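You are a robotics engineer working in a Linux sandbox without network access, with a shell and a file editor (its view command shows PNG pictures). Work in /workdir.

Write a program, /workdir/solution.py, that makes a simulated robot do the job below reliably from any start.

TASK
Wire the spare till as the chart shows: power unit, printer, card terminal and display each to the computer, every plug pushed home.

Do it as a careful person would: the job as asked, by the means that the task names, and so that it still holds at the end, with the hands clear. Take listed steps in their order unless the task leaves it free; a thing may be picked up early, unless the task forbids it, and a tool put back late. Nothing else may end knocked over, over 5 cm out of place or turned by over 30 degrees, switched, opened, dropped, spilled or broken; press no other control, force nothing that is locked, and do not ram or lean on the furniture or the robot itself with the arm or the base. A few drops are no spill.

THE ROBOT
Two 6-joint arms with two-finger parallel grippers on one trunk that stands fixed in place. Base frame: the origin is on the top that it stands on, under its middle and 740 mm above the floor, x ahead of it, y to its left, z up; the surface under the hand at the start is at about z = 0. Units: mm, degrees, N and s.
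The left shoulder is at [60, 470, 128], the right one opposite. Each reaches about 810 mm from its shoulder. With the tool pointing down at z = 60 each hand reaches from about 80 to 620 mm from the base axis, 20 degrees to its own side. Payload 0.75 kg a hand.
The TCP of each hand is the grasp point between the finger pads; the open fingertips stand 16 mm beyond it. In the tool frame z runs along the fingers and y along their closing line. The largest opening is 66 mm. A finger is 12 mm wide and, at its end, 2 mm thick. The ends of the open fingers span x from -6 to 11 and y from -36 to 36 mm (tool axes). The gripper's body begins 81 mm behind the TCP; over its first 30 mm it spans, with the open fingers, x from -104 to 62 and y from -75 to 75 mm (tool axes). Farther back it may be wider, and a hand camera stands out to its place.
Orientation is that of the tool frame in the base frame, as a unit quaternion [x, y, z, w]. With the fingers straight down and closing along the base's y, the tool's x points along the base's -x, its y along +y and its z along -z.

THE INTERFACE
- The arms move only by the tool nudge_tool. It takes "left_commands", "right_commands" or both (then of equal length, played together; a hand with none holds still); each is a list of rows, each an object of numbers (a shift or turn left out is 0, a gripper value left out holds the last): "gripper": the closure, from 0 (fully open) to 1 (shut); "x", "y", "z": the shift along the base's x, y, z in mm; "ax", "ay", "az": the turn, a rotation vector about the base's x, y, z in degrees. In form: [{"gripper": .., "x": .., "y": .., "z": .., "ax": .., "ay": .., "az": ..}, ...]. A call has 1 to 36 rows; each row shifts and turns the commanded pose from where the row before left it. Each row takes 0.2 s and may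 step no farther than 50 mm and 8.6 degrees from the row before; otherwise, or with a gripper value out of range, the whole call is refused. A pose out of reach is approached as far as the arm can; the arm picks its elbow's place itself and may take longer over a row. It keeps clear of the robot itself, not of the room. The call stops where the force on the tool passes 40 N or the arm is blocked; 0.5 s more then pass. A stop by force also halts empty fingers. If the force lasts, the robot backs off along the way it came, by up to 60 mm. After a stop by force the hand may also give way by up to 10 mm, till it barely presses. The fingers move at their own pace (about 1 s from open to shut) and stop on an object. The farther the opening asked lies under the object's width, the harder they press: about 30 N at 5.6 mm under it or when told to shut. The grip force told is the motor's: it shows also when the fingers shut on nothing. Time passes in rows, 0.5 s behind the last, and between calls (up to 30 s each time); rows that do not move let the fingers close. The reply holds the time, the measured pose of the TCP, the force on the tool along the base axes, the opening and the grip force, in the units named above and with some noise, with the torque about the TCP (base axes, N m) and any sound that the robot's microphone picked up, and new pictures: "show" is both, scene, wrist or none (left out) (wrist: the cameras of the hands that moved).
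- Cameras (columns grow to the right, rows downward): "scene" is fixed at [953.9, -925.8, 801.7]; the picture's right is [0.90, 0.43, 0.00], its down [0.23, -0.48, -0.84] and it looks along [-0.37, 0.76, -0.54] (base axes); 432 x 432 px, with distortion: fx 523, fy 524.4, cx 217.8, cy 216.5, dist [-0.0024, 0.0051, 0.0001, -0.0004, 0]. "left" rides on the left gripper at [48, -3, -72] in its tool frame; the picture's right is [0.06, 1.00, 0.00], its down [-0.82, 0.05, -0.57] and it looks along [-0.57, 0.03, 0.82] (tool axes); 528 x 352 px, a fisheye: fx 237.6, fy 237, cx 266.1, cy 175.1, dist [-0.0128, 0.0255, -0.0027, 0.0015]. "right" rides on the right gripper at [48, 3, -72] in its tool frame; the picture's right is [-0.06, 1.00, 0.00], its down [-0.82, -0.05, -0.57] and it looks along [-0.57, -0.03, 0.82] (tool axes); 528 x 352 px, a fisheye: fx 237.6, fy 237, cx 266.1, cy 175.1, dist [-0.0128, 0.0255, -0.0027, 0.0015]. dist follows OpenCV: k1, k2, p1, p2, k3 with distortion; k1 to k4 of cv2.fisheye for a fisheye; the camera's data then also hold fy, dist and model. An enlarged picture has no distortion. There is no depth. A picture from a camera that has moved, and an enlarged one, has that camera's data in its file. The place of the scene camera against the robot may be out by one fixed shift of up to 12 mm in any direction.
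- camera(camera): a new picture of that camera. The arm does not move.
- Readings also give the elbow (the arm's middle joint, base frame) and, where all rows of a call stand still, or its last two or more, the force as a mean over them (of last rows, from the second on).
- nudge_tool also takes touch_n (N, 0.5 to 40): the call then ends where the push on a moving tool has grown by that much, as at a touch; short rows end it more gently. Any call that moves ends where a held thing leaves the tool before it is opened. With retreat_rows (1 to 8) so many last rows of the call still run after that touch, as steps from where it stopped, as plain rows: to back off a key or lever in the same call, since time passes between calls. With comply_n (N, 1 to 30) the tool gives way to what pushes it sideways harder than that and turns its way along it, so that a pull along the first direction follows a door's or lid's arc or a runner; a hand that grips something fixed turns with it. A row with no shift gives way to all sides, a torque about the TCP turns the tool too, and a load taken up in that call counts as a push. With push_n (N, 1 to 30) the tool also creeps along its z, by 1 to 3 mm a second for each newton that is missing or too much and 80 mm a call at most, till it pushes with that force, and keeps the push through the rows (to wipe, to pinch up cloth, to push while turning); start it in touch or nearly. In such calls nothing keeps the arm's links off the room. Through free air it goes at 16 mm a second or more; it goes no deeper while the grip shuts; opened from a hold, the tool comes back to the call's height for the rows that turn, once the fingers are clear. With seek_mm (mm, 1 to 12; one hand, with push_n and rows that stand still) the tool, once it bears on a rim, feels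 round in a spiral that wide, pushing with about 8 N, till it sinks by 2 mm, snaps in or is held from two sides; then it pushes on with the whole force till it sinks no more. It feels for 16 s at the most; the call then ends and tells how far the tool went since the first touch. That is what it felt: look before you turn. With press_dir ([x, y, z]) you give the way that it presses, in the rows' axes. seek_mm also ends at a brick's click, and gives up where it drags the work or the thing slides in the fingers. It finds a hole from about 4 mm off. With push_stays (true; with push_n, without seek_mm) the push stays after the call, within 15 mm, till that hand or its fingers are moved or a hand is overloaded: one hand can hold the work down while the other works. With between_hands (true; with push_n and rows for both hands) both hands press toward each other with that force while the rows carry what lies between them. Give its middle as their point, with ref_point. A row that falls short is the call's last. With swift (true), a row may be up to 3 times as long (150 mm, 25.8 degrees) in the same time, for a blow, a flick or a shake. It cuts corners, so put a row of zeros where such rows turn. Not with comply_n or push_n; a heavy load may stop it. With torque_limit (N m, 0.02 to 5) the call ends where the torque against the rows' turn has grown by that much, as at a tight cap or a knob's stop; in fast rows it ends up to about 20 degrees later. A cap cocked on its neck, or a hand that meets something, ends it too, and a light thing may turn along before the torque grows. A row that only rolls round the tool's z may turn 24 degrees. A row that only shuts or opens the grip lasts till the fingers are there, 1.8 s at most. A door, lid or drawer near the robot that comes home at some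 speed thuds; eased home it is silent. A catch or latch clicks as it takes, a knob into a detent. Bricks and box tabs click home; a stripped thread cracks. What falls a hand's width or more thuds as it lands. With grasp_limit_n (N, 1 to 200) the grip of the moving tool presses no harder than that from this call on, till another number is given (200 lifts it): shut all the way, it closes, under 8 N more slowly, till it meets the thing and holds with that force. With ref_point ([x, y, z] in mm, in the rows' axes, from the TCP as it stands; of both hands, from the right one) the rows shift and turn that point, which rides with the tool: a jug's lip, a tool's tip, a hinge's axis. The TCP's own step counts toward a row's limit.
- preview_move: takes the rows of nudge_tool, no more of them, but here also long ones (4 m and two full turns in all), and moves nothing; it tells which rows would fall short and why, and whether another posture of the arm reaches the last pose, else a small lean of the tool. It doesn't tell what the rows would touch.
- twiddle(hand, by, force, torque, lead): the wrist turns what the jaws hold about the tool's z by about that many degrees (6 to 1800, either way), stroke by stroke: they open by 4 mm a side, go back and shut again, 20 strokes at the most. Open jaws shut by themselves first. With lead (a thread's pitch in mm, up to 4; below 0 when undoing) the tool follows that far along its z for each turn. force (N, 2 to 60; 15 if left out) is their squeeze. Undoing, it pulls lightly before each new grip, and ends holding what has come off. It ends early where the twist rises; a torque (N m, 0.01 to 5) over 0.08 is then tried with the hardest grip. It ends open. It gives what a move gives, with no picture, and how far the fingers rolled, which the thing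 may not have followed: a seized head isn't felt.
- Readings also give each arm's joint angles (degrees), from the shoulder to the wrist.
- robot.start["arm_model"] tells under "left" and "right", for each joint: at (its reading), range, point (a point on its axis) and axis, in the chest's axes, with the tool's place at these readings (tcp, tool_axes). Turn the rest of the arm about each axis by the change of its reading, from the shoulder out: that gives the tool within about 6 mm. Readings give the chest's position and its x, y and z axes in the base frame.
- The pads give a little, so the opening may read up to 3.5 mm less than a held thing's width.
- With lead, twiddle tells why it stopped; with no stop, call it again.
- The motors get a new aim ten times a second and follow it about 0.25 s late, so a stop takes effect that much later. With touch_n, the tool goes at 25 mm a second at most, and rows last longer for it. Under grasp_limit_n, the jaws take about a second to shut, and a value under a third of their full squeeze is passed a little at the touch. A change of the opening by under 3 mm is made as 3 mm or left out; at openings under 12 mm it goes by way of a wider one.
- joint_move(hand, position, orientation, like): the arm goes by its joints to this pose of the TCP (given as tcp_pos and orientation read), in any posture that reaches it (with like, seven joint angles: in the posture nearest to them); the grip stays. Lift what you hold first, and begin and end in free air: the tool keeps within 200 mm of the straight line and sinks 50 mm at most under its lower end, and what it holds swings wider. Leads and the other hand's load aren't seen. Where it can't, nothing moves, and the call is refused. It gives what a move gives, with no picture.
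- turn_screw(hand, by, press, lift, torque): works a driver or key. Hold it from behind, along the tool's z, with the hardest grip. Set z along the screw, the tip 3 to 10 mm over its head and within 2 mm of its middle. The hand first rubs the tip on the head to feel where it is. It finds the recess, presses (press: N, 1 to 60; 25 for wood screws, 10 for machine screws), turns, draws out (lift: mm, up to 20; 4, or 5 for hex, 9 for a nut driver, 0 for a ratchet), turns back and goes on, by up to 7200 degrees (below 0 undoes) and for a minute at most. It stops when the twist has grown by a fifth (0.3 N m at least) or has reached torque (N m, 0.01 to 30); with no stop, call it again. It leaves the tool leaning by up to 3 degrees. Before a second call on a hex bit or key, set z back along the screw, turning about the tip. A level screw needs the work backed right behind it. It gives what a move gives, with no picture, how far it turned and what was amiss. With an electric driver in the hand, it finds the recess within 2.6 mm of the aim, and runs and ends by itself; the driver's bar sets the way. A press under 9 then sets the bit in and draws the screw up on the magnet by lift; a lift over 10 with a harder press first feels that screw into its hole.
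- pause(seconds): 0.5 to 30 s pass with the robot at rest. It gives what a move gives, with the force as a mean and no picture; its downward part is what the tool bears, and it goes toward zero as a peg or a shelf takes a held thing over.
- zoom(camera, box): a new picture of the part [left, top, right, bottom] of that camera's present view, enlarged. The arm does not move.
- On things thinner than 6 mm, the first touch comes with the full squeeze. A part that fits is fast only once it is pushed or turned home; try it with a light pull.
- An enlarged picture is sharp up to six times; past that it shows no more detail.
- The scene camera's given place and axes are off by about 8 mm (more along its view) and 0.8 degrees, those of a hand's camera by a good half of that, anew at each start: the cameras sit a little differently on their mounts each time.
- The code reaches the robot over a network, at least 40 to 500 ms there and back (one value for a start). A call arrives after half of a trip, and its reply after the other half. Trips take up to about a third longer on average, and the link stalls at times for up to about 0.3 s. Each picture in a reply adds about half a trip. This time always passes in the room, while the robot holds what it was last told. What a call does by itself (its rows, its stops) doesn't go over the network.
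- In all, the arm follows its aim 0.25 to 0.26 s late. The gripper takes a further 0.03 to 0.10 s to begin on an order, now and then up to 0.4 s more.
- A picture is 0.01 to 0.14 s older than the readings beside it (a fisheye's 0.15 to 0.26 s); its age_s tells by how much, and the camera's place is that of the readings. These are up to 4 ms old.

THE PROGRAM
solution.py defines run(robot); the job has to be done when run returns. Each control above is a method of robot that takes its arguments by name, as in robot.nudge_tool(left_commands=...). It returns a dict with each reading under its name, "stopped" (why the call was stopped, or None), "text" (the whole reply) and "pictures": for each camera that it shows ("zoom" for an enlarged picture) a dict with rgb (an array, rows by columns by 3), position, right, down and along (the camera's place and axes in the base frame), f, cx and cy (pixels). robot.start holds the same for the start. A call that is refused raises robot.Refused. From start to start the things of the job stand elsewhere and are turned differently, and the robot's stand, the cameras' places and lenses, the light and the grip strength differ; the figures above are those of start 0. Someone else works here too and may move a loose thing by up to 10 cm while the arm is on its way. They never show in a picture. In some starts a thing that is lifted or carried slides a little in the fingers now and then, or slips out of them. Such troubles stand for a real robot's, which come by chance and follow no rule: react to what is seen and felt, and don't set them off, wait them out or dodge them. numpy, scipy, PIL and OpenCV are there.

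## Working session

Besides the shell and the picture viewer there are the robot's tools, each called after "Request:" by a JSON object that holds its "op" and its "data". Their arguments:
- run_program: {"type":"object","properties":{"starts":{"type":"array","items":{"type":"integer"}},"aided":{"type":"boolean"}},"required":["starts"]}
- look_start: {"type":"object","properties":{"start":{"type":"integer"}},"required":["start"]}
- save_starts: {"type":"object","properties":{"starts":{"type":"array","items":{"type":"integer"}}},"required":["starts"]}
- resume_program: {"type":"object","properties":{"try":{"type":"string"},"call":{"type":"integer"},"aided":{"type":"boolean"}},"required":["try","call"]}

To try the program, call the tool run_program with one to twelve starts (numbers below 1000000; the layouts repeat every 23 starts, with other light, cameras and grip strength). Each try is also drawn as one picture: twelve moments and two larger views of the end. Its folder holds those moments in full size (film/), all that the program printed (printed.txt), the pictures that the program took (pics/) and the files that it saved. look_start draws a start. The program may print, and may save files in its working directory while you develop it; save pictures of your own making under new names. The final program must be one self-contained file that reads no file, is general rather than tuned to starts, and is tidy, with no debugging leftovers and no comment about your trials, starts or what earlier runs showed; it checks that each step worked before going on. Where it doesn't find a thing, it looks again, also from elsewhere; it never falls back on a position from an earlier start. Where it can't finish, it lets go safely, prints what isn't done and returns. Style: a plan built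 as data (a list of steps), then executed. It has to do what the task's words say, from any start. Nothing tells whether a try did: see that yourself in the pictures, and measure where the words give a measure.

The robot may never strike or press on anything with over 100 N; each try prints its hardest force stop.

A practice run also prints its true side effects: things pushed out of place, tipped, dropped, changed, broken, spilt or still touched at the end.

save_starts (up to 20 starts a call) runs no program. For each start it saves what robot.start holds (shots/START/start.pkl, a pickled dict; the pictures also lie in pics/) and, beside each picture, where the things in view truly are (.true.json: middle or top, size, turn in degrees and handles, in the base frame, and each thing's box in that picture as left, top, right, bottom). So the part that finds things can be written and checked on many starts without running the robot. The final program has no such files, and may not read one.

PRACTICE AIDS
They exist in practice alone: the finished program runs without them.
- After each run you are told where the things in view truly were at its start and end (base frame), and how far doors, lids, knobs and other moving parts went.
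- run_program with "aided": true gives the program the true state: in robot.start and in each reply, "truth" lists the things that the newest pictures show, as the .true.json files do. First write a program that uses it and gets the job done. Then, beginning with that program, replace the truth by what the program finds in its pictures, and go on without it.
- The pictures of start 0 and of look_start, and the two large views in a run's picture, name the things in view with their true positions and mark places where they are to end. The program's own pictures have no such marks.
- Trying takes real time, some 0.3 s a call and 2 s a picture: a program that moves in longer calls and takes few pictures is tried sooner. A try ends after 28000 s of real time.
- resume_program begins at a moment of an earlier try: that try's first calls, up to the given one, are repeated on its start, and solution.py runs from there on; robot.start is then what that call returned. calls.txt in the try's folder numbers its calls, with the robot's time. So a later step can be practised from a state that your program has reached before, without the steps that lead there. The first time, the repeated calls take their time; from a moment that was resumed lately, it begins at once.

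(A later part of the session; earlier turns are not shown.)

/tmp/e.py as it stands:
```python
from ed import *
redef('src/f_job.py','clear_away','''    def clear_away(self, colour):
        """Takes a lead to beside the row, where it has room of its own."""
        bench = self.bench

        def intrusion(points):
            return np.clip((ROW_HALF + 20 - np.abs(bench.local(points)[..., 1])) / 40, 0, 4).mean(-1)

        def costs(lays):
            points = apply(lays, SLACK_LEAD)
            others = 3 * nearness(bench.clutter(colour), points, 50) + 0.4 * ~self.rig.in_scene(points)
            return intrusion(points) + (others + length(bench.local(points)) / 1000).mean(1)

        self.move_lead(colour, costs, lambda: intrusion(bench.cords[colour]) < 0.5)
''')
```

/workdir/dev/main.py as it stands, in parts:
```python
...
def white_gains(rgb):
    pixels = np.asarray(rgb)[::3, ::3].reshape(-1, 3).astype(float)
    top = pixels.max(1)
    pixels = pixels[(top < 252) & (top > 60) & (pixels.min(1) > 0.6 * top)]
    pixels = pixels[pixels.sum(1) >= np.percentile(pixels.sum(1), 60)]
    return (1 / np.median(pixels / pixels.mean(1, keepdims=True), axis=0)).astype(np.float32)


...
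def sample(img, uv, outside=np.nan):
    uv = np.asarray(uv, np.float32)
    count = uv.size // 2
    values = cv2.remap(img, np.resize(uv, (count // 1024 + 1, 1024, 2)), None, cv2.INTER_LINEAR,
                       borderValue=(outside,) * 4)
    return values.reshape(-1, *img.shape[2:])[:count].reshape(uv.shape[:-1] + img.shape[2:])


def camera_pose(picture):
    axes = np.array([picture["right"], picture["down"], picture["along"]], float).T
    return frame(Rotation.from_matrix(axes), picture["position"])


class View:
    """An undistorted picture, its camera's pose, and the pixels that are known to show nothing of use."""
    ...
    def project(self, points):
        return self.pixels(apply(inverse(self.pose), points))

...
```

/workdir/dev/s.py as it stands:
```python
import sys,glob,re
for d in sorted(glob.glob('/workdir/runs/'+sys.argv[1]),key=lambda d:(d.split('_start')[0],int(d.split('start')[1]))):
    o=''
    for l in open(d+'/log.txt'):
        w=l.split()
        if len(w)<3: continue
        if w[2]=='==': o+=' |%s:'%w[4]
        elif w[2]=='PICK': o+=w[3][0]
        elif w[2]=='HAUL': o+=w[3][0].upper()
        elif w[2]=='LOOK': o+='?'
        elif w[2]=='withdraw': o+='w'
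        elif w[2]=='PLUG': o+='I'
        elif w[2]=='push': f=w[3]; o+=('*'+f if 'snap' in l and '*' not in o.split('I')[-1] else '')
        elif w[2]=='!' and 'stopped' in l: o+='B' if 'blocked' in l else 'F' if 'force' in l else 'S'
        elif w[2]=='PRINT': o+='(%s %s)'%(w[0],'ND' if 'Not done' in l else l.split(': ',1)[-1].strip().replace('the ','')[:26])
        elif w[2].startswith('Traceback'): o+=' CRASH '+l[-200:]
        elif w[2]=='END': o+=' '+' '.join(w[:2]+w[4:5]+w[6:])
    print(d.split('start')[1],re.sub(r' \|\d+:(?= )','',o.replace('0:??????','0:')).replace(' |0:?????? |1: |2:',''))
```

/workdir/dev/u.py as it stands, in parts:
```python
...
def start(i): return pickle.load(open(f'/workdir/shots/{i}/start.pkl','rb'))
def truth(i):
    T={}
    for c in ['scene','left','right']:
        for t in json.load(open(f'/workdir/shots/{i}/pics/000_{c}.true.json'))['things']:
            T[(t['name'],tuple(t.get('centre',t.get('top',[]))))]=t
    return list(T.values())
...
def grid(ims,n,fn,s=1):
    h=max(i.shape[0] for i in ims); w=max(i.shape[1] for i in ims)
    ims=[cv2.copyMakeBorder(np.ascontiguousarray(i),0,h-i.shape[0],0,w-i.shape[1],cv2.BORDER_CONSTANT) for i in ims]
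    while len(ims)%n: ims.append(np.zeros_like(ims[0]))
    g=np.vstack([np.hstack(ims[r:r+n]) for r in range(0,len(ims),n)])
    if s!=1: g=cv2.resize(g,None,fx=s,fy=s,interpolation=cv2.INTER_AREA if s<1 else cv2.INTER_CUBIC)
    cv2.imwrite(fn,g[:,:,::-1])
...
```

```bash
cd /workdir/dev && sed -i "s#'src/f_job.py'#'f_job'#" /tmp/e.py && PYTHONPATH=. python /tmp/e.py && ./mk.sh && OMP_NUM_THREADS=1 python plan.py 0 19 3 6; cat dbg.py hooks.py
```

```text
0: R0.0/0.5>565,-420/0 R0.0/0.8>565,-520/0
   b L0.0/1.6>550,200/75 R0.2/1.0>505,-160/135 r(0 6 0 0)comp r(0 -6 0 0)prin
   r L0.1/1.8>490,200/105 R0.1/0.8>535,-240/119 r(0 0 0 0)powe r(0 0 0 0)comp
   g R0.0/1.9>535,-200/270 L0.1/0.7>505,200/225 l(0 0 0 0)disp l(0 0 0 0)comp
   y R0.0/2.0>535,-200/270 L0.1/0.8>505,160/240 l(0 8 0 0)comp l(0 0 0 0)card
19: R0.1/0.6>565,-570/0 R0.1/1.0>385,-670/180
   b L0.1/2.0>460,230/119 R0.2/0.8>505,-190/135 r(0 -6 0 0)prin r(0 0 0 0)comp
   r L0.0/1.5>490,210/90 R0.1/0.8>535,-410/119 r(0 0 0 0)powe r(0 0 0 0)comp
   g R0.0/2.8>490,-50/135 l(180 -25 5 0)503,122/240 l(0 0 0 0)disp r(0 2 0 0)comp
   y R0.1/3.6>490,-10/119 r(0 -4 -5 -18)comp l(180 -25 5 0)520,90/156 l(0 6 0 9)card
3: R0.1/0.5>565,-520/0 R0.1/0.6>565,-620/0
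   b L0.1/1.7>535,200/90 R0.1/0.7>505,-200/119 r(0 0 0 0)comp r(0 -6 0 0)prin
   r R2.3/3.0>535,-340/119 r(0 0 0 0)powe r(0 0 0 0)comp
   g R0.0/3.3>505,-20/135 l(180 -25 0 0)503,140/240 r(0 8 -5 0)comp l(0 0 0 0)disp
   y R0.0/3.7>505,-80/90 r(0 -37 0 0)487,44/72 l(0 6 0 9)card r(0 0 0 0)comp
6: R0.0/0.5>515,-470/0 R0.0/0.7>530,-570/0
   b R3.6/4.3>455,-170/90 r(0 0 0 0)comp r(0 -6 0 0)prin
   r L0.0/1.3>425,210/90 R0.0/0.7>485,-290/119 r(0 0 0 0)powe r(0 0 0 0)comp
   g R0.0/1.4>455,-190/270 L0.0/0.6>455,110/240 l(0 0 0 0)comp l(0 0 0 0)disp
   y R0.0/2.7>470,-30/119 l(180 -25 0 0)470,110/203 l(0 0 0 0)card r(0 2 0 0)comp
182.29914164543152
"""dev wrapper: logging, checkpoints"""
import sys,os,pickle,time,traceback,glob,json,numpy as np,cv2
import main as M
np.set_printoptions(precision=1,suppress=True,linewidth=200)
class Proxy:
    def __init__(s,robot,n=0): s._r=robot; s.start=robot.start; s.Refused=robot.Refused; s.n=n; s.last=robot.start; s.truth=None
    def __getattr__(s,name):
        f=getattr(s._r,name)
        def g(**k):
            try: r=f(**k)
            except s.Refused as e: log('REFUSED',name,str(e)[:200]); raise
            s.n+=1
            if 'clock' in r: s.last=r
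            if r.get('truth') and r.get('pictures'): s.truth=r['truth']
            if r.get('stopped') or r.get('heard'): log('  !',r.get('stopped') or '',r.get('heard',''))
            return r
        return g
P=None; F=None; OUT=None; LAG=[]; STEP=0
def fmt(a):
    if isinstance(a,np.ndarray) and a.shape==(4,4): return str(np.r_[a[:3,3],M.Rotation.from_matrix(a[:3,:3]).as_euler('xyz',degrees=True)])
    if isinstance(a,M.Arm): return a.side
    if isinstance(a,(float,np.floating)): return '%.2f'%a
    if isinstance(a,(list,tuple)): return '('+' '.join(map(fmt,a))+')'
    return str(a)
def log(*a):
    OUT.write('%d t%.0f '%(P.n,P.last.get('clock',0))+' '.join(' '.join(map(fmt,a)).split())+'\n'); OUT.flush()
M.DBG=log; M.print=lambda *a:log('PRINT',*a)
def hook(obj,name,before=None,after=None):
    f=getattr(obj,name)
    def g(*a,**k):
        if before: before(*a,**k)
        r=f(*a,**k)
        if after: after(r,*a,**k)
        return r
    g.__name__=name; setattr(obj,name,g)
def saveview(v,name):
    cv2.imwrite(f'w{P.n:04d}_{name}.jpg',np.clip(v.img,0,255).astype(np.uint8)[...,::-1],[cv2.IMWRITE_JPEG_QUALITY,96,cv2.IMWRITE_JPEG_SAMPLING_FACTOR,cv2.IMWRITE_JPEG_SAMPLING_FACTOR_444])
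    VIEWS[P.n]=dict(name=name,focal=v.focal,centre=v.centre,pose=v.pose,jpg=open(f'w{P.n:04d}_{name}.jpg','rb').read(),hidden=cv2.imencode('.png',v.hidden)[1]); os.remove(f'w{P.n:04d}_{name}.jpg')
VIEWS={}; CK={}
def checkpoint(what,*args):
    r=F.rig.robot; F.rig.robot=None
    CK[P.n]=pickle.dumps((F,STEP,what,args)); F.rig.robot=r; log('CK',what)
def truth(c):
    return [np.r_[t['centre'],M.wrap(t['yaw']+90),t.get('tilt',0)] for t in (P.truth or []) if t['name']==c+' plug']
def holdfmt(h):
    p=M.apply(h,M.PAD[:3,3]); return np.r_[p,np.degrees(np.arctan2(-h[0,2],-h[2,2])),np.degrees(h[1,2]),np.degrees(h[1,0])]
def note(kind):
    def after(r,view,*a,**k):
        if P.n in VIEWS: VIEWS[P.n].setdefault('fits',[]).append((kind,a,r))
    return after
hook(M.Rig,'hand_view',after=lambda v,rig,arm,box:(saveview(v,arm.side),VIEWS[P.n].update(tool=arm.pose,gap=arm.gap)))
hook(M.Rig,'scene_view',after=lambda v,*a:saveview(v,'scene'))
hook(M.Rig,'follow',before=lambda rig,c,*a:LAG.append({arm.side:[arm.reading] for arm in c}),after=lambda r,rig,c,*a:[LAG[-1][arm.side].extend([arm.reading,arm.aim,np.array(c[arm])[-2:]-arm.offsets,arm.lag.copy(),P.n]) for arm in c])
hook(M,'refine_plug',after=note('plug')); hook(M,'fit_socket',after=note('socket'))
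exec(open('/workdir/dev/hooks.py').read())
def run(robot,resume=None,steps=None,only=False,exp=None):
    global P,F,OUT,STEP
    OUT=open('log.txt','w'); P=Proxy(robot); t0=time.time(); c0=time.process_time(); plan=M.make_plan(); first=0
    try:
        if resume:
            d,n=resume; F,STEP,what,args=pickle.loads(pickle.load(open(glob.glob(f'/workdir/runs/{d}/data.pkl')[0],'rb'))['ck'][n]); P.n=n; F.rig.robot=P; first=STEP
            globals()['ARGS']=args
            if what!='step' and not exp:
                try: getattr(F,what)(*args); first+=1
                except M.Trouble as t: log('PRINT trouble',t); F.let_go()
        else: F=M.Fitter(P)
        for STEP in range(first,0 if only else steps or len(plan)):
            log('== STEP',STEP,plan[STEP][0]); checkpoint('step')
            if not F.attempt(*plan[STEP]): log('PRINT Not done')
        if exp: exec(open('/workdir/dev/'+exp).read(),{**vars(M),'F':F,'log':log,'truth':truth,'P':P})
        if not only: F.park(*F.rig.arms); F.bench.table_view()
    except Exception: log(traceback.format_exc()); print(traceback.format_exc()[-300:])
    log('END real %.0f cpu %.0f filled %d'%(time.time()-t0,time.process_time()-c0,len(F.bench.filled)))
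    pickle.dump(dict(views=VIEWS,ck=CK,lag=LAG),open('data.pkl','wb'))
xyy=lambda p:np.r_[p[:2,3],M.yaw_of(p)%360].round()
hook(M,'refine_plug',after=lambda r,*a:log('  plugfit',r))
hook(M,'fit_socket',after=lambda r,*a:log('  socketfit',r))
hook(M,'fit_mount',after=lambda r,m,s:log('  mount',M.untwist(M.inverse(m)@r)))
hook(M.Bench,'calibrate',after=lambda r,b:log('  cal',len(b.sightings),b.errors[:18],np.r_[b.row[:2,3],M.yaw_of(b.row)],np.array([y for s,y in b.along.items() if s.device!='computer'])))
hook(M.Bench,'note_leads',after=lambda r,b,v,c,s:log('  survey',c,[xyy(p) for p in b.plugs],[len(x) for x in b.cords.values()]))
hook(M.Fitter,'find_chart',after=lambda r,f,*a:log('  chart',f.bench.chart))
hook(M.Fitter,'find_lead',after=lambda r,f,c,*a:checkpoint('step'))
hook(M.Fitter,'look_at',before=lambda f,t,*a:log('LOOK',t))
hook(M.Fitter,'pick',before=lambda f,arm,c,p,g:log('PICK',arm,c,xyy(p),np.array(g)))
hook(M.Fitter,'haul',before=lambda f,c,h:log('HAUL',h.pinch.arm,c,h.cost,h.pinch.cost,h.pinch.spot[:2],np.array(h.pinch[3:6]),'to',xyy(h.lay),h.final))
hook(M,'see_hold',after=lambda r,rig,arm,c,*a:log('  hold',holdfmt(r),'gap',arm.gap,truth(c)))
hook(M.Fitter,'put_down',before=lambda f,arm,t:log('PUT',arm,t))
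hook(M.Fitter,'plug_in',before=lambda f,arm,s,h:(log('PLUG',arm,s),checkpoint('plug_in',arm,s,h)))
hook(M.Insertion,'withdraw',after=lambda r,i:log('withdraw',r,i.place))
```

Request:
{"op": "run_program", "data": {"starts": [0,3,6,19], "aided": true}}

```text
start 0: the program ran to its end; ended at 1615 s after 998 calls; force stops 1, the hardest at 40 N; side effects: none; picture: runs/025_start0/film.png
truly, at the start (base frame, mm): red lead middle [473.0, 280.0, 3.0]; red plug middle [504.0, 152.0, 6.0], turned -177.0 degrees; red plug middle [456.0, 149.0, 6.0], turned -177.0 degrees; blue lead middle [555.0, 243.0, 3.0]; blue plug middle [614.0, 124.0, 6.0], turned -164.0 degrees; blue plug middle [567.0, 111.0, 6.0], turned -164.0 degrees; yellow lead middle [526.0, -241.0, 3.0]; yellow plug middle [531.0, -108.0, 6.0], turned 8.0 degrees; yellow plug middle [484.0, -114.0, 6.0], turned 8.0 degrees; green lead middle [575.0, -120.0, 3.0]; green plug middle [563.0, 11.0, 6.0], turned 13.0 degrees; green plug middle [517.0, 0.0, 6.0], turned 13.0 degrees; wiring chart middle [169.0, -50.0, 210.0], turned 86.0 degrees
truly, at the end (base frame, mm): red lead middle [558.0, -192.0, 17.0]; red plug middle [442.0, -310.0, 36.0], turned 90.0 degrees; red plug middle [440.0, -78.0, 36.0], turned 90.0 degrees; blue lead middle [565.0, -110.0, 15.0]; blue plug middle [441.0, -195.0, 35.0], turned 91.0 degrees; blue plug middle [442.0, -27.0, 35.0], turned 87.0 degrees; yellow lead middle [566.0, 101.0, 18.0]; yellow plug middle [439.0, 180.0, 36.0], turned 90.0 degrees; yellow plug middle [439.0, 26.0, 36.0], turned 89.0 degrees; green lead middle [474.0, 219.0, 17.0]; green plug middle [441.0, 79.0, 36.0], turned 92.0 degrees; green plug middle [441.0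, 300.0, 36.0], turned 90.0 degrees

start 3: the program ran to its end; ended at 1773 s after 1433 calls; force stops 2, the hardest at 40 N; side effects: none; picture: runs/025_start3/film.png
truly, at the start (base frame, mm): red lead middle [459.0, 30.0, 3.0]; red plug middle [511.0, -83.0, 6.0], turned -153.0 degrees; red plug middle [468.0, -105.0, 6.0], turned -153.0 degrees; blue lead middle [600.0, 164.0, 3.0]; blue plug middle [626.0, 34.0, 6.0], turned -179.0 degrees; blue plug middle [578.0, 33.0, 6.0], turned -179.0 degrees; yellow lead middle [475.0, -337.0, 4.0]; yellow plug middle [499.0, -207.0, 6.0], turned -5.0 degrees; yellow plug middle [452.0, -205.0, 6.0], turned 0.0 degrees; green lead middle [545.0, -327.0, 4.0]; green plug middle [619.0, -219.0, 6.0], turned -26.0 degrees; green plug middle [578.0, -198.0, 6.0], turned -19.0 degrees; wiring chart middle [173.0, -184.0, 210.0], turned 77.0 degrees
truly, at the end (base frame, mm): red lead middle [518.0, -239.0, 27.0]; red plug middle [440.0, -409.0, 36.0], turned 92.0 degrees; red plug middle [441.0, -177.0, 35.0], turned 91.0 degrees; blue lead middle [568.0, -134.0, 15.0]; blue plug middle [452.0, -189.0, 12.0], turned 110.0 degrees; blue plug middle [441.0, -126.0, 35.0], turned 90.0 degrees; yellow lead middle [518.0, -66.0, 26.0]; yellow plug middle [439.0, 80.0, 36.0], turned 89.0 degrees; yellow plug middle [439.0, -75.0, 35.0], turned 88.0 degrees; green lead middle [605.0, 19.0, 4.0]; green plug middle [504.0, 147.0, 6.0], turned 49.0 degrees; green plug middle [476.0, -76.0, 9.0], turned 111.0 degrees

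start 6: the program ran to its end; ended at 2363 s after 1566 calls; force stops 0; side effects: none; picture: runs/025_start6/film.png
truly, at the start (base frame, mm): red lead middle [465.0, 224.0, 3.0]; red plug middle [478.0, 93.0, 6.0], turned 175.0 degrees; red plug middle [430.0, 97.0, 6.0], turned 175.0 degrees; blue lead middle [497.0, 66.0, 3.0]; blue plug middle [452.0, 21.0, 6.0], turned -152.0 degrees; blue plug middle [410.0, -2.0, 6.0], turned -152.0 degrees; yellow lead middle [464.0, -264.0, 3.0]; yellow plug middle [454.0, -131.0, 6.0], turned 15.0 degrees; yellow plug middle [408.0, -142.0, 6.0], turned 14.0 degrees; green lead middle [422.0, -360.0, 4.0]; green plug middle [470.0, -242.0, 6.0], turned -1.0 degrees; green plug middle [402.0, -221.0, 6.0], turned 0.0 degrees; wiring chart middle [140.0, -137.0, 210.0], turned 96.0 degrees
truly, at the end (base frame, mm): red lead middle [507.0, -244.0, 17.0]; red plug middle [390.0, -360.0, 36.0], turned 90.0 degrees; red plug middle [390.0, -128.0, 36.0], turned 90.0 degrees; blue lead middle [542.0, -215.0, 3.0]; blue plug middle [438.0, -210.0, 6.0], turned 145.0 degrees; blue plug middle [511.0, -132.0, 6.0], turned 148.0 degrees; yellow lead middle [516.0, 51.0, 17.0]; yellow plug middle [389.0, 130.0, 35.0], turned 90.0 degrees; yellow plug middle [389.0, -24.0, 36.0], turned 90.0 degrees; green lead middle [509.0, 137.0, 16.0]; green plug middle [391.0, 250.0, 35.0], turned 89.0 degrees; green plug middle [391.0, 28.0, 36.0], turned 90.0 degrees

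start 19: the program ran to its end; ended at 1369 s after 945 calls; force stops 0; side effects: none; picture: runs/025_start19/film.png
truly, at the start (base frame, mm): red lead middle [504.0, 1.0, 3.0]; red plug middle [531.0, -128.0, 6.0], turned -179.0 degrees; red plug middle [483.0, -129.0, 6.0], turned -179.0 degrees; blue lead middle [626.0, -25.0, 3.0]; blue plug middle [644.0, -156.0, 6.0], turned 177.0 degrees; blue plug middle [596.0, -154.0, 6.0], turned 177.0 degrees; yellow lead middle [479.0, -373.0, 3.0]; yellow plug middle [525.0, -250.0, 6.0], turned -15.0 degrees; yellow plug middle [479.0, -238.0, 6.0], turned -15.0 degrees; green lead middle [602.0, -451.0, 3.0]; green plug middle [611.0, -319.0, 6.0], turned 7.0 degrees; green plug middle [563.0, -325.0, 6.0], turned 7.0 degrees; wiring chart middle [191.0, -36.0, 210.0], turned 95.0 degrees
truly, at the end (base frame, mm): red lead middle [557.0, -347.0, 17.0]; red plug middle [440.0, -460.0, 35.0], turned 90.0 degrees; red plug middle [441.0, -229.0, 35.0], turned 89.0 degrees; blue lead middle [564.0, -260.0, 16.0]; blue plug middle [441.0, -345.0, 36.0], turned 90.0 degrees; blue plug middle [441.0, -176.0, 36.0], turned 90.0 degrees; yellow lead middle [565.0, -49.0, 18.0]; yellow plug middle [439.0, 30.0, 36.0], turned 90.0 degrees; yellow plug middle [439.0, -124.0, 36.0], turned 90.0 degrees; green lead middle [558.0, 38.0, 16.0]; green plug middle [441.0, 150.0, 36.0], turned 90.0 degrees; green plug middle [441.0, -72.0, 36.0], turned 91.0 degrees
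```

```bash
cd /workdir/dev && python s.py '025*'; cat g.sh; for r in 0 19; do echo == $r; ./g.sh 025_start$r 0 9999 'PRINT|HAUL|PICK|PUT|PLUG|END|withdraw|!' 150; done
```

```text
0  |3:R |4:R |5:LR |6:rI*20.00rI*16.00 |7:LR |8:rI*16.00rI*16.00 |9:RL(457 fingers did not get cord a)???????(498 lead is not wholly in sigh)???????(534 lead is not wholly in sigh)???????(570 lead is not wholly in sigh)(572 ND) |10:r???rl?lI*16.00lI*12.00 |11:????RL |12:lI*27.50lF(910 stopped in row 2 (left han)lI*16.00 998 t1612 2040 164 filled 8
3  |3:R |4:R(117 cord is not where it was s)R(135 cord is not where it was s)R(153 cord is not where it was s)(156 ND) |5:LR |6:rI*16.00rI*16.00 |7:LR |8:rI*12.00rI*20.00 |9:R |10:lrIwwwwww(670 plug did not snap home)rIFFw(742 plug is not in fingers)L(772 fingers did not get cord a)L(800 fingers did not get cord a)(814 lead cannot be taken by it)(814 ND) |11:R(828 cord is not where it was s)R(845 cord is not where it was s)R(862 cord is not where it was s)R(879 cord is not where it was s)(882 ND) |12:rlrrr(1036 a plug does not come to li)rI*12.00llllI*16.00 |13:? |14:??r(1271 plug is not where it was s)?r(1293 plug is not where it was s)??(1313 no plug can be gripped whe)(1315 ND) |16:r(1338 jaws shut to 22.1 mm, whic)r(1368 jaws shut to 21.4 mm, whic)L(1397 fingers did not get cord a)(1402 ND) 1433 t1771 2599 225 filled 5
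6  |3:R |4:R |5:???????(168 lead is not wholly in sigh)???????(210 lead is not wholly in sigh)???????(252 lead is not wholly in sigh)???????(295 lead is not wholly in sigh)(297 ND) |6:rlrrr(445 a plug does not come to li)rrrrr(593 a plug does not come to li)???????(634 lead is not wholly in sigh)???????(672 lead is not wholly in sigh)???????(710 lead is not wholly in sigh)(712 ND) |7:LR |8:rI*12.00rI*16.00 |9:RL |10:lI*20.00lI*16.00 |11:???R |12:lrI*16.00lI*20.00 |14:rrrrr(1342 a plug does not come to li)rrrrr(1490 a plug does not come to li)???????(1531 lead is not wholly in sigh)(1533 ND) 1566 t2360 2739 280 filled 6
19  |3:R |4:R |5:LR |6:rI*16.00rI*16.00 |7:LR |8:rI*20.00rI*16.00 |9:???????(464 lead is not wholly in sigh)R |10:lrI*16.00lI*16.00 |11:?R |12:???????(693 lead is not wholly in sigh)rrI*12.00lllI*12.00 945 t1367 1766 144 filled 8
#!/bin/bash
# g.sh run from to pattern
awk -v a=$2 -v b=$3 '$1+0>=a && $1+0<=b' /workdir/runs/$1/log.txt | grep -E "${4:-.}" | sed -E 's/ t[0-9]+ / /; s/\[ /[/g; s/ \]/]/g; s/\. / /g' | cut -c1-${5:-150}
== 0
82 HAUL right green 0.48 0.05 [601.5 -208.5] [4.3 -90 0.] to [567 -420 360.] True
105 HAUL right yellow 0.88 0.06 [540.4 -331.7] [9.8 -90 0.] to [567 -560 345.] True
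128 HAUL left blue 1.81 0.07 [526.3 339.] [0.1 90 0.] to [554 200 75.] False
152 HAUL right blue 1.06 0.23 [498.1 -20.5] [14.9 90 0.] to [508 -160 150.] True
177 PICK right blue [505 -172 145.] [-9 0 -6 0 0.]
189 PLUG right (blue printer)
211 ! snap
225 PICK right blue [521 -127 157.] [-9 0 8 0 0.]
237 PLUG right (blue computer)
262 ! snap
275 HAUL left red 1.96 0.10 [470 380.1] [4.1 -90 -12.] to [495 220 105.] False
299 HAUL right red 0.81 0.13 [563.1 7.] [24.4 -90 0.] to [538 -240 120.] True
321 PICK right red [518 -278 108.] [-9 0 0 0 0.]
336 PLUG right (red power unit)
364 ! snap
377 PICK right red [544 -242 131.] [-9 0 0 0 0.]
389 PLUG right (red computer)
408 ! snap
421 HAUL right green 1.95 0.05 [338.1 -417.7] [-7.1 90 0.] to [538 -199 270.] False
444 HAUL left green 0.74 0.12 [530.4 40.4] [-13.6 90 -12.] to [510 201 225.] True
457 PRINT Setback in trying to lay the green lead before its sockets: the fingers did not get the cord alone
498 PRINT Setback in trying to lay the green lead before its sockets: the lead is not wholly in sight
534 PRINT Setback in trying to lay the green lead before its sockets: the lead is not wholly in sight
570 PRINT Setback in trying to lay the green lead before its sockets: the lead is not wholly in sight
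572 PRINT Not done
579 PICK right green [574 -147 235.] [-2 180 -37 0 0.]
591 PUT right [508.4 93.9 22.4 163.8 43.3 -131.6]
619 PICK right green [551 -185 273.] [-2 180 -37 0 0.]
632 PUT right [508.8 30.5 23.4 166.2 24.4 -138.5]
648 PICK left green [622 36 314.] [-2 180 37 0 0.]
659 PUT left [538.8 266.9 16.1 -179.5 -35.2 -59.9]
679 PICK left green [613 264 355.] [-9 0 -2 0 0.]
692 PLUG left (green computer)
713 ! snap
726 PICK left green [565 137 249.] [-9 0 -8 5 0.]
741 PLUG left (green display)
761 ! snap
792 HAUL right yellow 2.60 0.04 [343.9 -513.5] [-2.7 90 0.] to [539 -201 270.] False
815 HAUL left yellow 1.21 0.07 [561.8 29.9] [7.3 90 -12.] to [526 179 240.] True
838 PICK left yellow [538 181 237.] [-9 0 8 0 0.]
851 PLUG left (yellow computer)
884 ! snap
898 PICK left yellow [477 206 157.] [-9 0 -2 0 0.]
910 ! stopped in row 2 (left hand): the force on the tool passed its limit at 40 N (the readings are from after the stop); the commanded pose is now t
910 PRINT Setback in trying to connect the card terminal: stopped in row 2 (left hand): the force on the tool passed its limit at 40 N (the readings a
923 PICK left yellow [477 205 157.] [-9 0 -4 0 0.]
935 PLUG left (yellow card terminal)
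956 ! snap
998 END real 2040 cpu 164 filled 8
== 19
84 HAUL right green 0.62 0.05 [599.9 -544.4] [-29.2 -90 0.] to [567 -570 0.] True
109 HAUL right yellow 0.99 0.06 [464.4 -469.7] [2.2 -90 12.] to [403 -691 195.] True
134 HAUL left blue 2.13 0.16 [630 74.4] [-0.7 90 -24.] to [458 229 120.] False
160 HAUL right blue 1.82 0.90 [584.9 34.7] [2.8 -90 -36.] to [536 -230 120.] True
185 PICK right blue [514 -249 115.] [-9 0 -6 0 0.]
198 PLUG right (blue printer)
222 ! snap
238 PICK right blue [543 -224 126.] [-9 0 0 0 0.]
249 PLUG right (blue computer)
270 ! snap
285 HAUL left red 1.54 0.05 [497.9 96.9] [5.1 90 0.] to [488 209 90.] False
311 HAUL right red 0.80 0.09 [496.4 -23.9] [7.4 90 0.] to [552 -410 120.] True
339 PICK right red [578 -403 123.] [-9 0 0 0 0.]
350 PLUG right (red computer)
375 ! snap
390 PICK right red [520 -421 220.] [-9 0 0 0 0.]
402 PLUG right (red power unit)
424 ! snap
464 PRINT Setback in trying to lay the green lead before its sockets: the lead is not wholly in sight
475 HAUL right green 3.11 0.18 [343 -563.5] [-59.7 90 0.] to [489 -50 135.] True
501 PICK left green [517 -70 155.] [-2 180 -37 5 -9.]
515 PUT left [516.8 133.6 22.4 168 36.6 -151.1]
533 PICK right green [500 -56 215.] [-9 0 6 -5 -9.]
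545 PLUG right (green computer)
566 ! snap
581 PICK left green [499 133 144.] [-9 0 -8 5 18.]
594 PLUG left (green display)
616 ! snap
635 HAUL right yellow 3.59 0.07 [618.9 -649.1] [-10.2 90 0.] to [503 10 90.] True
693 PRINT Setback in trying to connect the card terminal: the lead is not wholly in sight
704 PICK right yellow [480 -9 65.] [-9 0 -10 0 0.]
719 PUT right [509.7 -142.1 20.6 -176.8 34.9 -45.3]
737 PICK right yellow [491 -128 147.] [-9 0 0 0 0.]
753 PLUG right (yellow computer)
781 ! snap
796 PICK left yellow [531 -13 124.] [-2 180 -25 -5 0.]
811 PUT left [520.2 90 20 -180 23.1 168.4]
829 PICK left yellow [518 89 126.] [-2 180 -12 0 0.]
842 PUT left [504.1 72.9 19.5 -179.7 12.4 156.2]
860 PICK left yellow [501 73 142.] [-9 0 6 0 9.]
873 PLUG left (yellow card terminal)
900 ! snap
945 END real 1766 cpu 144 filled 8
```

View /workdir/runs/025_start0/film.png

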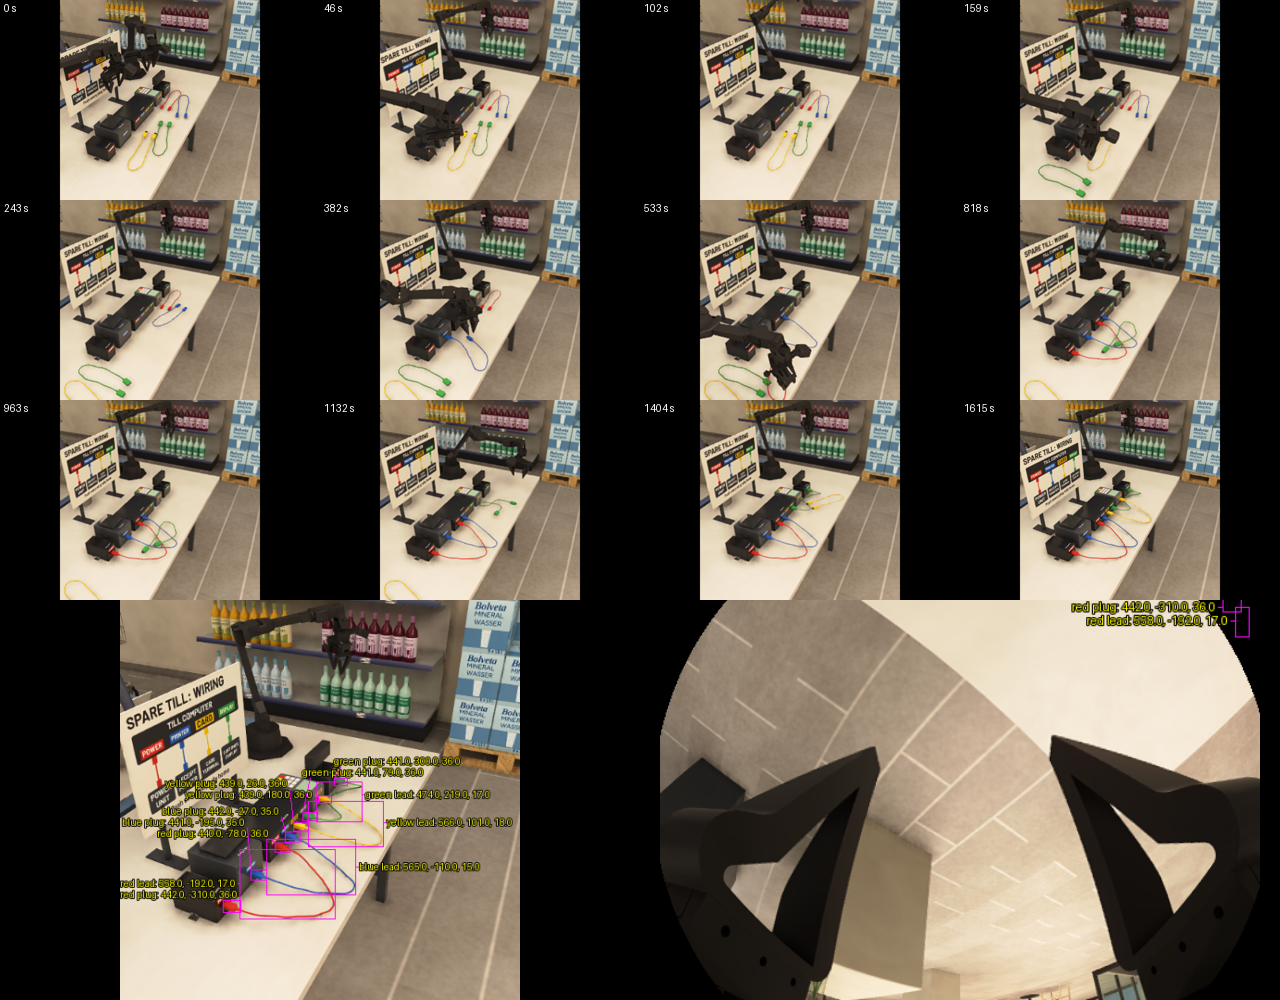

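```bash
cd /workdir/dev && cat d.py tops.py; for r in 0 3 6 19; do echo == $r; ./g.sh 025_start$r 0 9999 ' cord |pinched' 110 | grep -v PRINT | tr '\n' ';' | sed 's/pinched/P/g; s/cord/\nc/g'; echo; done
```

```text
import sys,glob,pickle,cv2,numpy as np
import main as M
from main import *
from u import grid
np.set_printoptions(precision=2,suppress=True,linewidth=200)
M.DBG=print
def data(run): return pickle.load(open(sorted(glob.glob(f'/workdir/runs/{run}/data.pkl'))[-1],'rb'))
def view(d):
    v=View(dict(rgb=cv2.imdecode(np.frombuffer(d['jpg'],np.uint8),1)[...,::-1],f=d['focal'],cx=d['centre'][0]+.5,cy=d['centre'][1]+.5),1,d['pose']); v.hidden=cv2.imdecode(d['hidden'],0); return v
def state(D,n): return pickle.loads(D['ck'][max(k for k in D['ck'] if k<=n)])[0]
def rgb(v,g=.8): return np.ascontiguousarray((255*(np.clip(v.img,0,255)/255)**g).astype(np.uint8))
def dots(im,uv,col=(255,0,255)):
    for p in uv: cv2.circle(im,tuple(np.clip(p,-1e4,1e4).round().astype(int)),1,col,-1)
def top(v,row,y=560,k=1.6):
    yy,xx=np.meshgrid(np.arange(-y,y,k),np.arange(-90,290,k))
    return np.ascontiguousarray(sample(v.img,v.project(apply(row,np.stack([xx,yy,0*xx+3],-1))),0).clip(0,255).astype(np.uint8))
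def pic(D,n):
    d=D['views'][n]; v=view(d); im=rgb(v)
    for kind,a,r in d.get('fits',[]):
        if kind=='plug': dots(im,v.project(apply(r[0],plug_outline(a[0],(inverse(r[0])@v.pose)[:3,3],3)[0])))
        else: dots(im,v.project(apply(r[0],np.r_[rim_outline(a[0])[0],LABEL_OUTLINE[0]])),(0,255,255))
    if d['name']=='scene': im=cv2.resize(im,(528,528),interpolation=cv2.INTER_AREA)
    cv2.putText(im,str(n),(5,30),0,1,(255,0,255),2); return im
if __name__=='__main__':
    # d.py RUN cols scale calls... | d.py RUN cols scale scene [from to]
    ims=[]
    for run in sorted(glob.glob('/workdir/runs/'+sys.argv[1])):
      D=data(run.split('/')[-1]); a=sys.argv[4:]
      if a[0] in ('scene','last'):
        row=state(D,1e9).bench.row; lo,hi=map(int,a[1:]) if a[1:] else (0,1e9)
        N=[n for n,d in D['views'].items() if d['name']=='scene' and lo<=n<=hi]
        for n in N[-1:] if a[0]=='last' else N:
                im=top(view(D['views'][n]),row); cv2.putText(im,run.split('start')[1]+':'+str(n),(5,30),0,1,(255,0,255),2)
                if (im.max(2)>0).mean()>.5: ims.append(im)
      else:
        for x in a:
            lo,hi=map(int,(x.split('-')*2)[:2]); ims+=[pic(D,n) for n in D['views'] if lo<=n<=hi and (lo==hi or D['views'][n]['name']!='scene')]
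    grid(ims,int(sys.argv[2]),'/workdir/v/a.png',float(sys.argv[3]))
from d import *
ims=[]
for a in sys.argv[3:]:
    run,ns=a.split(':'); D=data(run.replace('_','_start')); row=state(D,1e9).bench.row; N=[n for n,d in D['views'].items() if d['name']=='scene' and cv2.imdecode(d['hidden'],0).mean()<.8]
    for x in ns.split(','):
        lo,hi=map(int,(x.split('-')*2)[:2])
        for n in ([min(N,key=lambda n:abs(n-lo))] if lo==hi else [n for n in N if lo<=n<=hi]):
            im=top(view(D['views'][n]),row); cv2.putText(im,run.split('_')[1]+':'+str(n),(5,250),0,1,(255,0,255),2); ims.append(im)
grid(ims,int(sys.argv[1]),'../v/a.png',float(sys.argv[2]))
== 0
87 
c [0 -2 0.] 0.79;90 P 2.90 [3 -6.8 -2.9] [-5.8 -3.7 5.2];110 
c [0 -2 0.] 0.78;113 P 2.40 [1.6 -7.5 -2.8] [-4.5 -4.7 5.7];133 
c [2 -6 0.] 0.71;136 P 2.60 [1.1 1 -3.3] [2.7 -0.3 9.9];158 
c [2 -2 0.] 0.86;161 P 2.60 [0.7 -1.2 -3.2] [-6.2 -6.2 4.6];281 
c [2 -6 0.] 0.88;284 P 3.10 [0.7 -5.3 -1.5] [-4.3 0.3 11.2];304 
c [0 -2 0.] 0.93;307 P 2.20 [1.4 -2.2 1.] [-6.3 -4.9 1.5];426 
c [0 0 0.] 0.84;429 P 2.60 [-1.9 1.1 -1.3] [-7.1 0.2 23.1];449 
c [20 -12 0.] 0.79;452 P 0.00 [-5.1 1 1.9] [-2.8 1.8 3.7];456 P 0.00 [-2.3 -3.3 1.1] [4.7 -6.8 8.3];797 
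c [0 2 0.] 0.77;800 P 2.60 [0.5 -1.4 -1.1] [-5.3 0.8 24.2];820 
c [6 -8 0.] 0.52;823 P 2.40 [6.1 4.5 0.3] [0.5 0.3 7.2];
== 3
90 
c [-4 2 0.] 0.80;93 P 2.00 [0.5 -0.8 -4.] [-1.9 -1.1 12.4];172 
c [0 -4 0.] 0.77;175 P 2.30 [-1.4 -3.9 -4.2] [-9 3.2 2.];198 
c [-2 4 0.] 0.93;201 P 2.60 [0.9 -0.9 -2.] [1.1 1.9 7.9];324 
c [-6 -2 0.] 0.74;327 P 2.30 [0.1 -1.8 -2.2] [7.2 -4.2 10.4];350 
c [0 0 0.] 0.86;353 P 2.60 [4.7 -3.9 -0.2] [-7.9 -9.5 3.2];473 
c [-2 -2 0.] 0.75;476 P 2.30 [0.3 -2.1 -2.1] [0 0.3 2.6];764 
c [-4 -4 0.] 0.70;767 P 0.00 [6.3 -6 32.2] [-4.8 1.8 23.4];771 P 0.00 [7.1 -1.1 32.5] [-5.6 7 30.1];792 
c [-4 -4 0.] 0.67;795 P 0.00 [4.8 -7 26.4] [-16.5 10.3 20.6];799 P 0.00 [1.9 -8.7 23.7] [-20.4 11.9 31.8];1389 
c [0 0 0.] 0.98;1392 P 0.00 [6.8 0.5 29.6] [-1.3 2 9.9];1396 P 0.00 [5.9 0.8 27.7] [-7.9 6 9.9];
== 6
91 
c [-4 4 0.] 0.79;94 P 2.80 [0.6 -0.8 -4.1] [-3.8 -0.4 11.8];116 
c [-6 4 0.] 0.83;119 P 2.40 [-3.7 7 -4.5] [-2.3 0 4.4];726 
c [-6 4 0.] 0.89;729 P 2.40 [0.1 -6.8 -3.6] [3.1 -3.7 7.3];753 
c [0 0 0.] 0.80;756 P 3.20 [0.9 1.3 -0.2] [-8.6 -9.9 0.3];869 
c [0 2 0.] 0.82;872 P 2.80 [-3.5 -0.3 -2.3] [-11.7 0.7 28.9];894 
c [14 -2 0.] 0.62;897 P 2.40 [2.2 -1.4 -3.1] [7.4 -7.2 7.4];1040 
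c [0 0 0.] 0.68;1043 P 2.80 [-3.6 -1.6 -1.7] [-9.6 1.6 12.1];
== 19
89 
c [-2 2 0.] 0.97;92 P 2.40 [0.4 -0.9 -2.5] [1.6 0.8 9.6];114 
c [0 0 0.] 0.77;117 P 3.10 [1.3 6.4 -0.8] [2.7 2.5 12.];139 
c [-4 0 0.] 0.95;142 P 2.20 [2.5 2 -0.3] [0.1 -0.7 3.];165 
c [2 2 0.] 0.97;168 P 1.30 [4.7 -4 5.] [0.9 1.4 6.7];290 
c [-2 0 0.] 0.76;293 P 2.40 [3.1 0.4 -3.3] [10.3 -8.2 0.4];317 
c [0 0 0.] 0.81;320 P 2.90 [1.5 -1.1 0.9] [0.2 0.3 5.7];480 
c [-2 0 0.] 0.95;483 P 2.60 [-1.5 2.9 -3.1] [-7.5 3.9 21.9];640 
c [0 -2 0.] 0.80;643 P 2.40 [-0.6 1.5 -3.5] [-0.6 -0.2 11.4];
```

```bash
cd /workdir/dev && python tops.py 6 0.95 025_0:444,466 025_3:108 025_6:135 025_19:433,660
```

```text
(no output)
```

View /workdir/v/a.png

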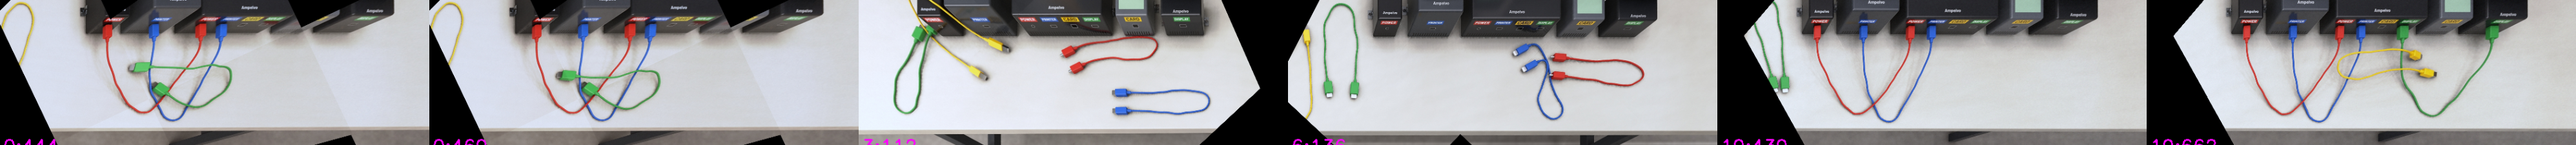

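```bash
cd /workdir/dev && sed -i 's/(5,250)/(5,230)/' tops.py && python tops.py 2 1.05 025_0:444,820 025_3:88,108 025_6:135 025_19:433,660,168
```

```text
(no output)
```

View /workdir/v/a.png

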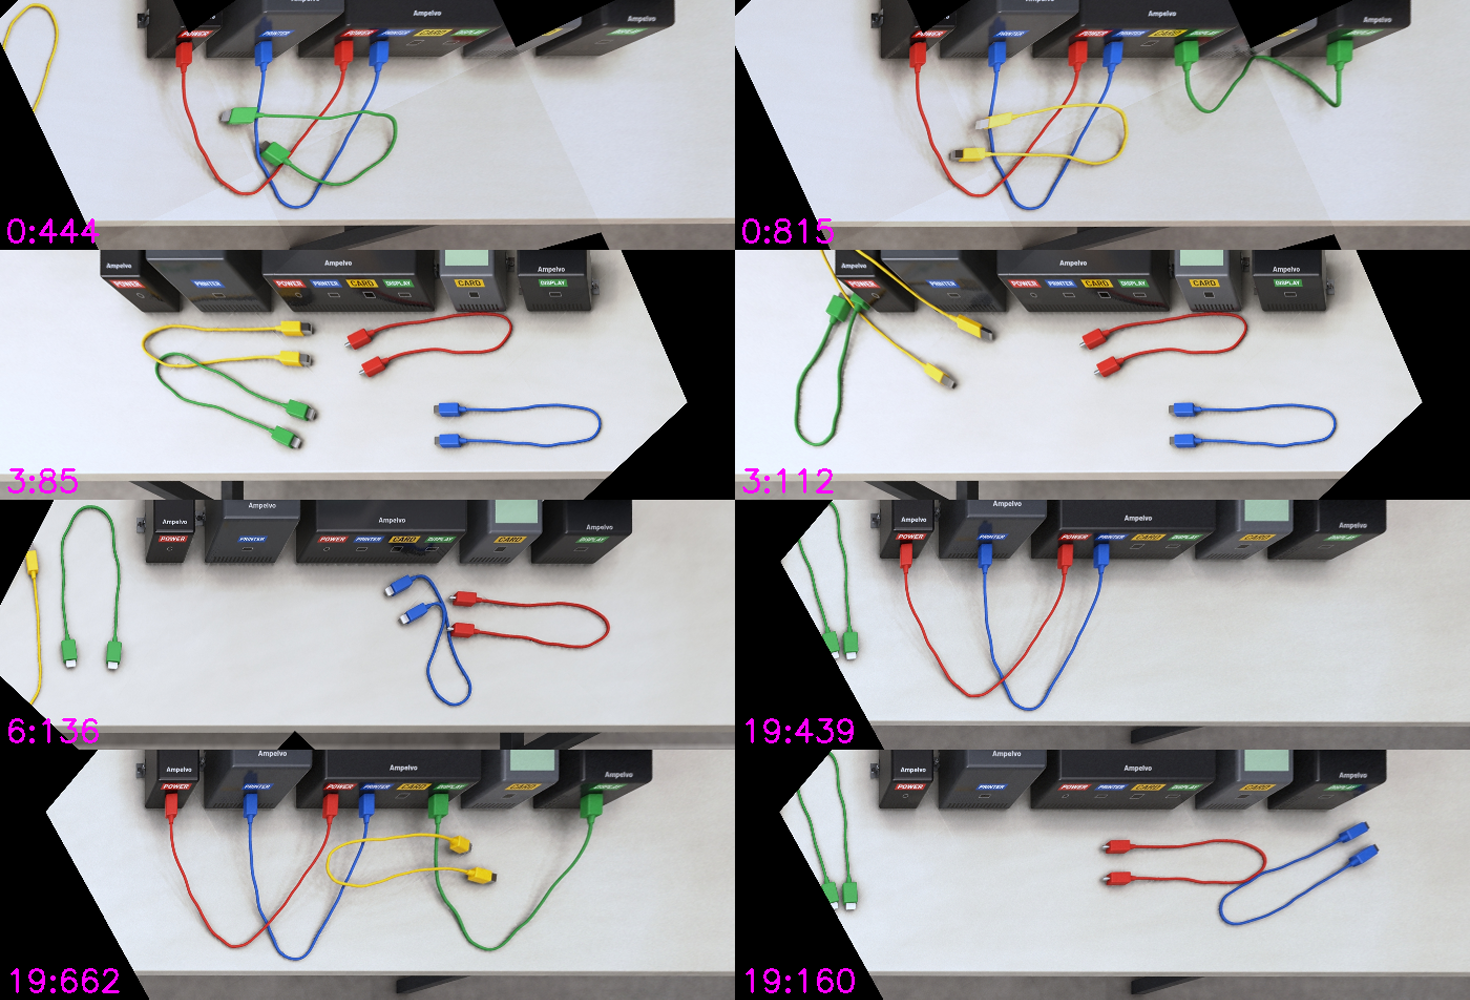

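```bash
cd /workdir/dev && cat u.py | head -30; cat > /tmp/v.py <<'E'
from d import *
import u
ims=[]
for i in range(23):
    p=u.start(i)['pictures']['scene']; v=View(p,white_gains(p['rgb']),camera_pose(p))
    C=np.array([t['centre'] for t in u.truth(i) if 'lead' in t['name']]); m=C.mean(0)
    yy,xx=np.meshgrid(np.arange(-450,450,1.75),np.arange(-140,150,1.75))
    im=np.ascontiguousarray(sample(cv2.resize(v.img,None,fx=3,fy=3,interpolation=cv2.INTER_CUBIC),3*v.project(np.stack([xx+m[0],yy+m[1],0*xx+3],-1))+1,0).clip(0,255).astype(np.uint8)); cv2.putText(im,str(i),(5,150),0,1,(255,0,255),2); ims.append(im)
grid(ims,3,'../v/a.png',1)
E
PYTHONPATH=. python /tmp/v.py
```

```text
import pickle,json,cv2,numpy as np
from scipy.spatial.transform import Rotation as Rot
np.set_printoptions(precision=2,suppress=True,linewidth=170)
def start(i): return pickle.load(open(f'/workdir/shots/{i}/start.pkl','rb'))
def truth(i):
    T={}
    for c in ['scene','left','right']:
        for t in json.load(open(f'/workdir/shots/{i}/pics/000_{c}.true.json'))['things']:
            T[(t['name'],tuple(t.get('centre',t.get('top',[]))))]=t
    return list(T.values())
def ray(p,u,v):
    d=np.array([(u-p['cx'])/p['f'],(v-p['cy'])/p.get('fy',p['f']),1.0])
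    return np.array([p['right'],p['down'],p['along']]).T@d
def hit(p,u,v,ax,val):
    d=ray(p,u,v); return p['position']+d*(val-p['position'][ax])/d[ax]
def grid(ims,n,fn,s=1):
    h=max(i.shape[0] for i in ims); w=max(i.shape[1] for i in ims)
    ims=[cv2.copyMakeBorder(np.ascontiguousarray(i),0,h-i.shape[0],0,w-i.shape[1],cv2.BORDER_CONSTANT) for i in ims]
    while len(ims)%n: ims.append(np.zeros_like(ims[0]))
    g=np.vstack([np.hstack(ims[r:r+n]) for r in range(0,len(ims),n)])
    if s!=1: g=cv2.resize(g,None,fx=s,fy=s,interpolation=cv2.INTER_AREA if s<1 else cv2.INTER_CUBIC)
    cv2.imwrite(fn,g[:,:,::-1])
def mosaic(tiles):
    f=tiles[0]['f']; B=np.array([[-t['cx']/t['f'],-t['cy']/t['f'],(t['rgb'].shape[1]-t['cx'])/t['f'],(t['rgb'].shape[0]-t['cy'])/t['f']] for t in tiles])*f
    lo=np.floor(B[:,:2].min(0)); w,h=np.ceil(B[:,2:].max(0)-lo).astype(int); M=np.zeros((h,w,3),np.uint8)
    for t,b in zip(tiles,B):
        x0,y0=np.floor(b[:2]-lo).astype(int); x1,y1=np.ceil(b[2:]-lo).astype(int); k=t['f']/f
        A=np.array([[k,0,(x0+lo[0]+.5)*k+t['cx']-.5],[0,k,(y0+lo[1]+.5)*k+t['cy']-.5]])
        M[y0:y1,x0:x1]=cv2.warpAffine(t['rgb'],A,(x1-x0,y1-y0),flags=cv2.INTER_LINEAR|cv2.WARP_INVERSE_MAP,borderMode=cv2.BORDER_REPLICATE)
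    return {**tiles[0],'rgb':M,'cx':-lo[0],'cy':-lo[1]}Traceback (most recent call last):
  File "/tmp/v.py", line 1, in <module>
    from d import *
  File "/workdir/dev/d.py", line 1, in <module>
    import sys,glob,pickle,cv2,numpy as np
ModuleNotFoundError: No module named 'cv2'
```

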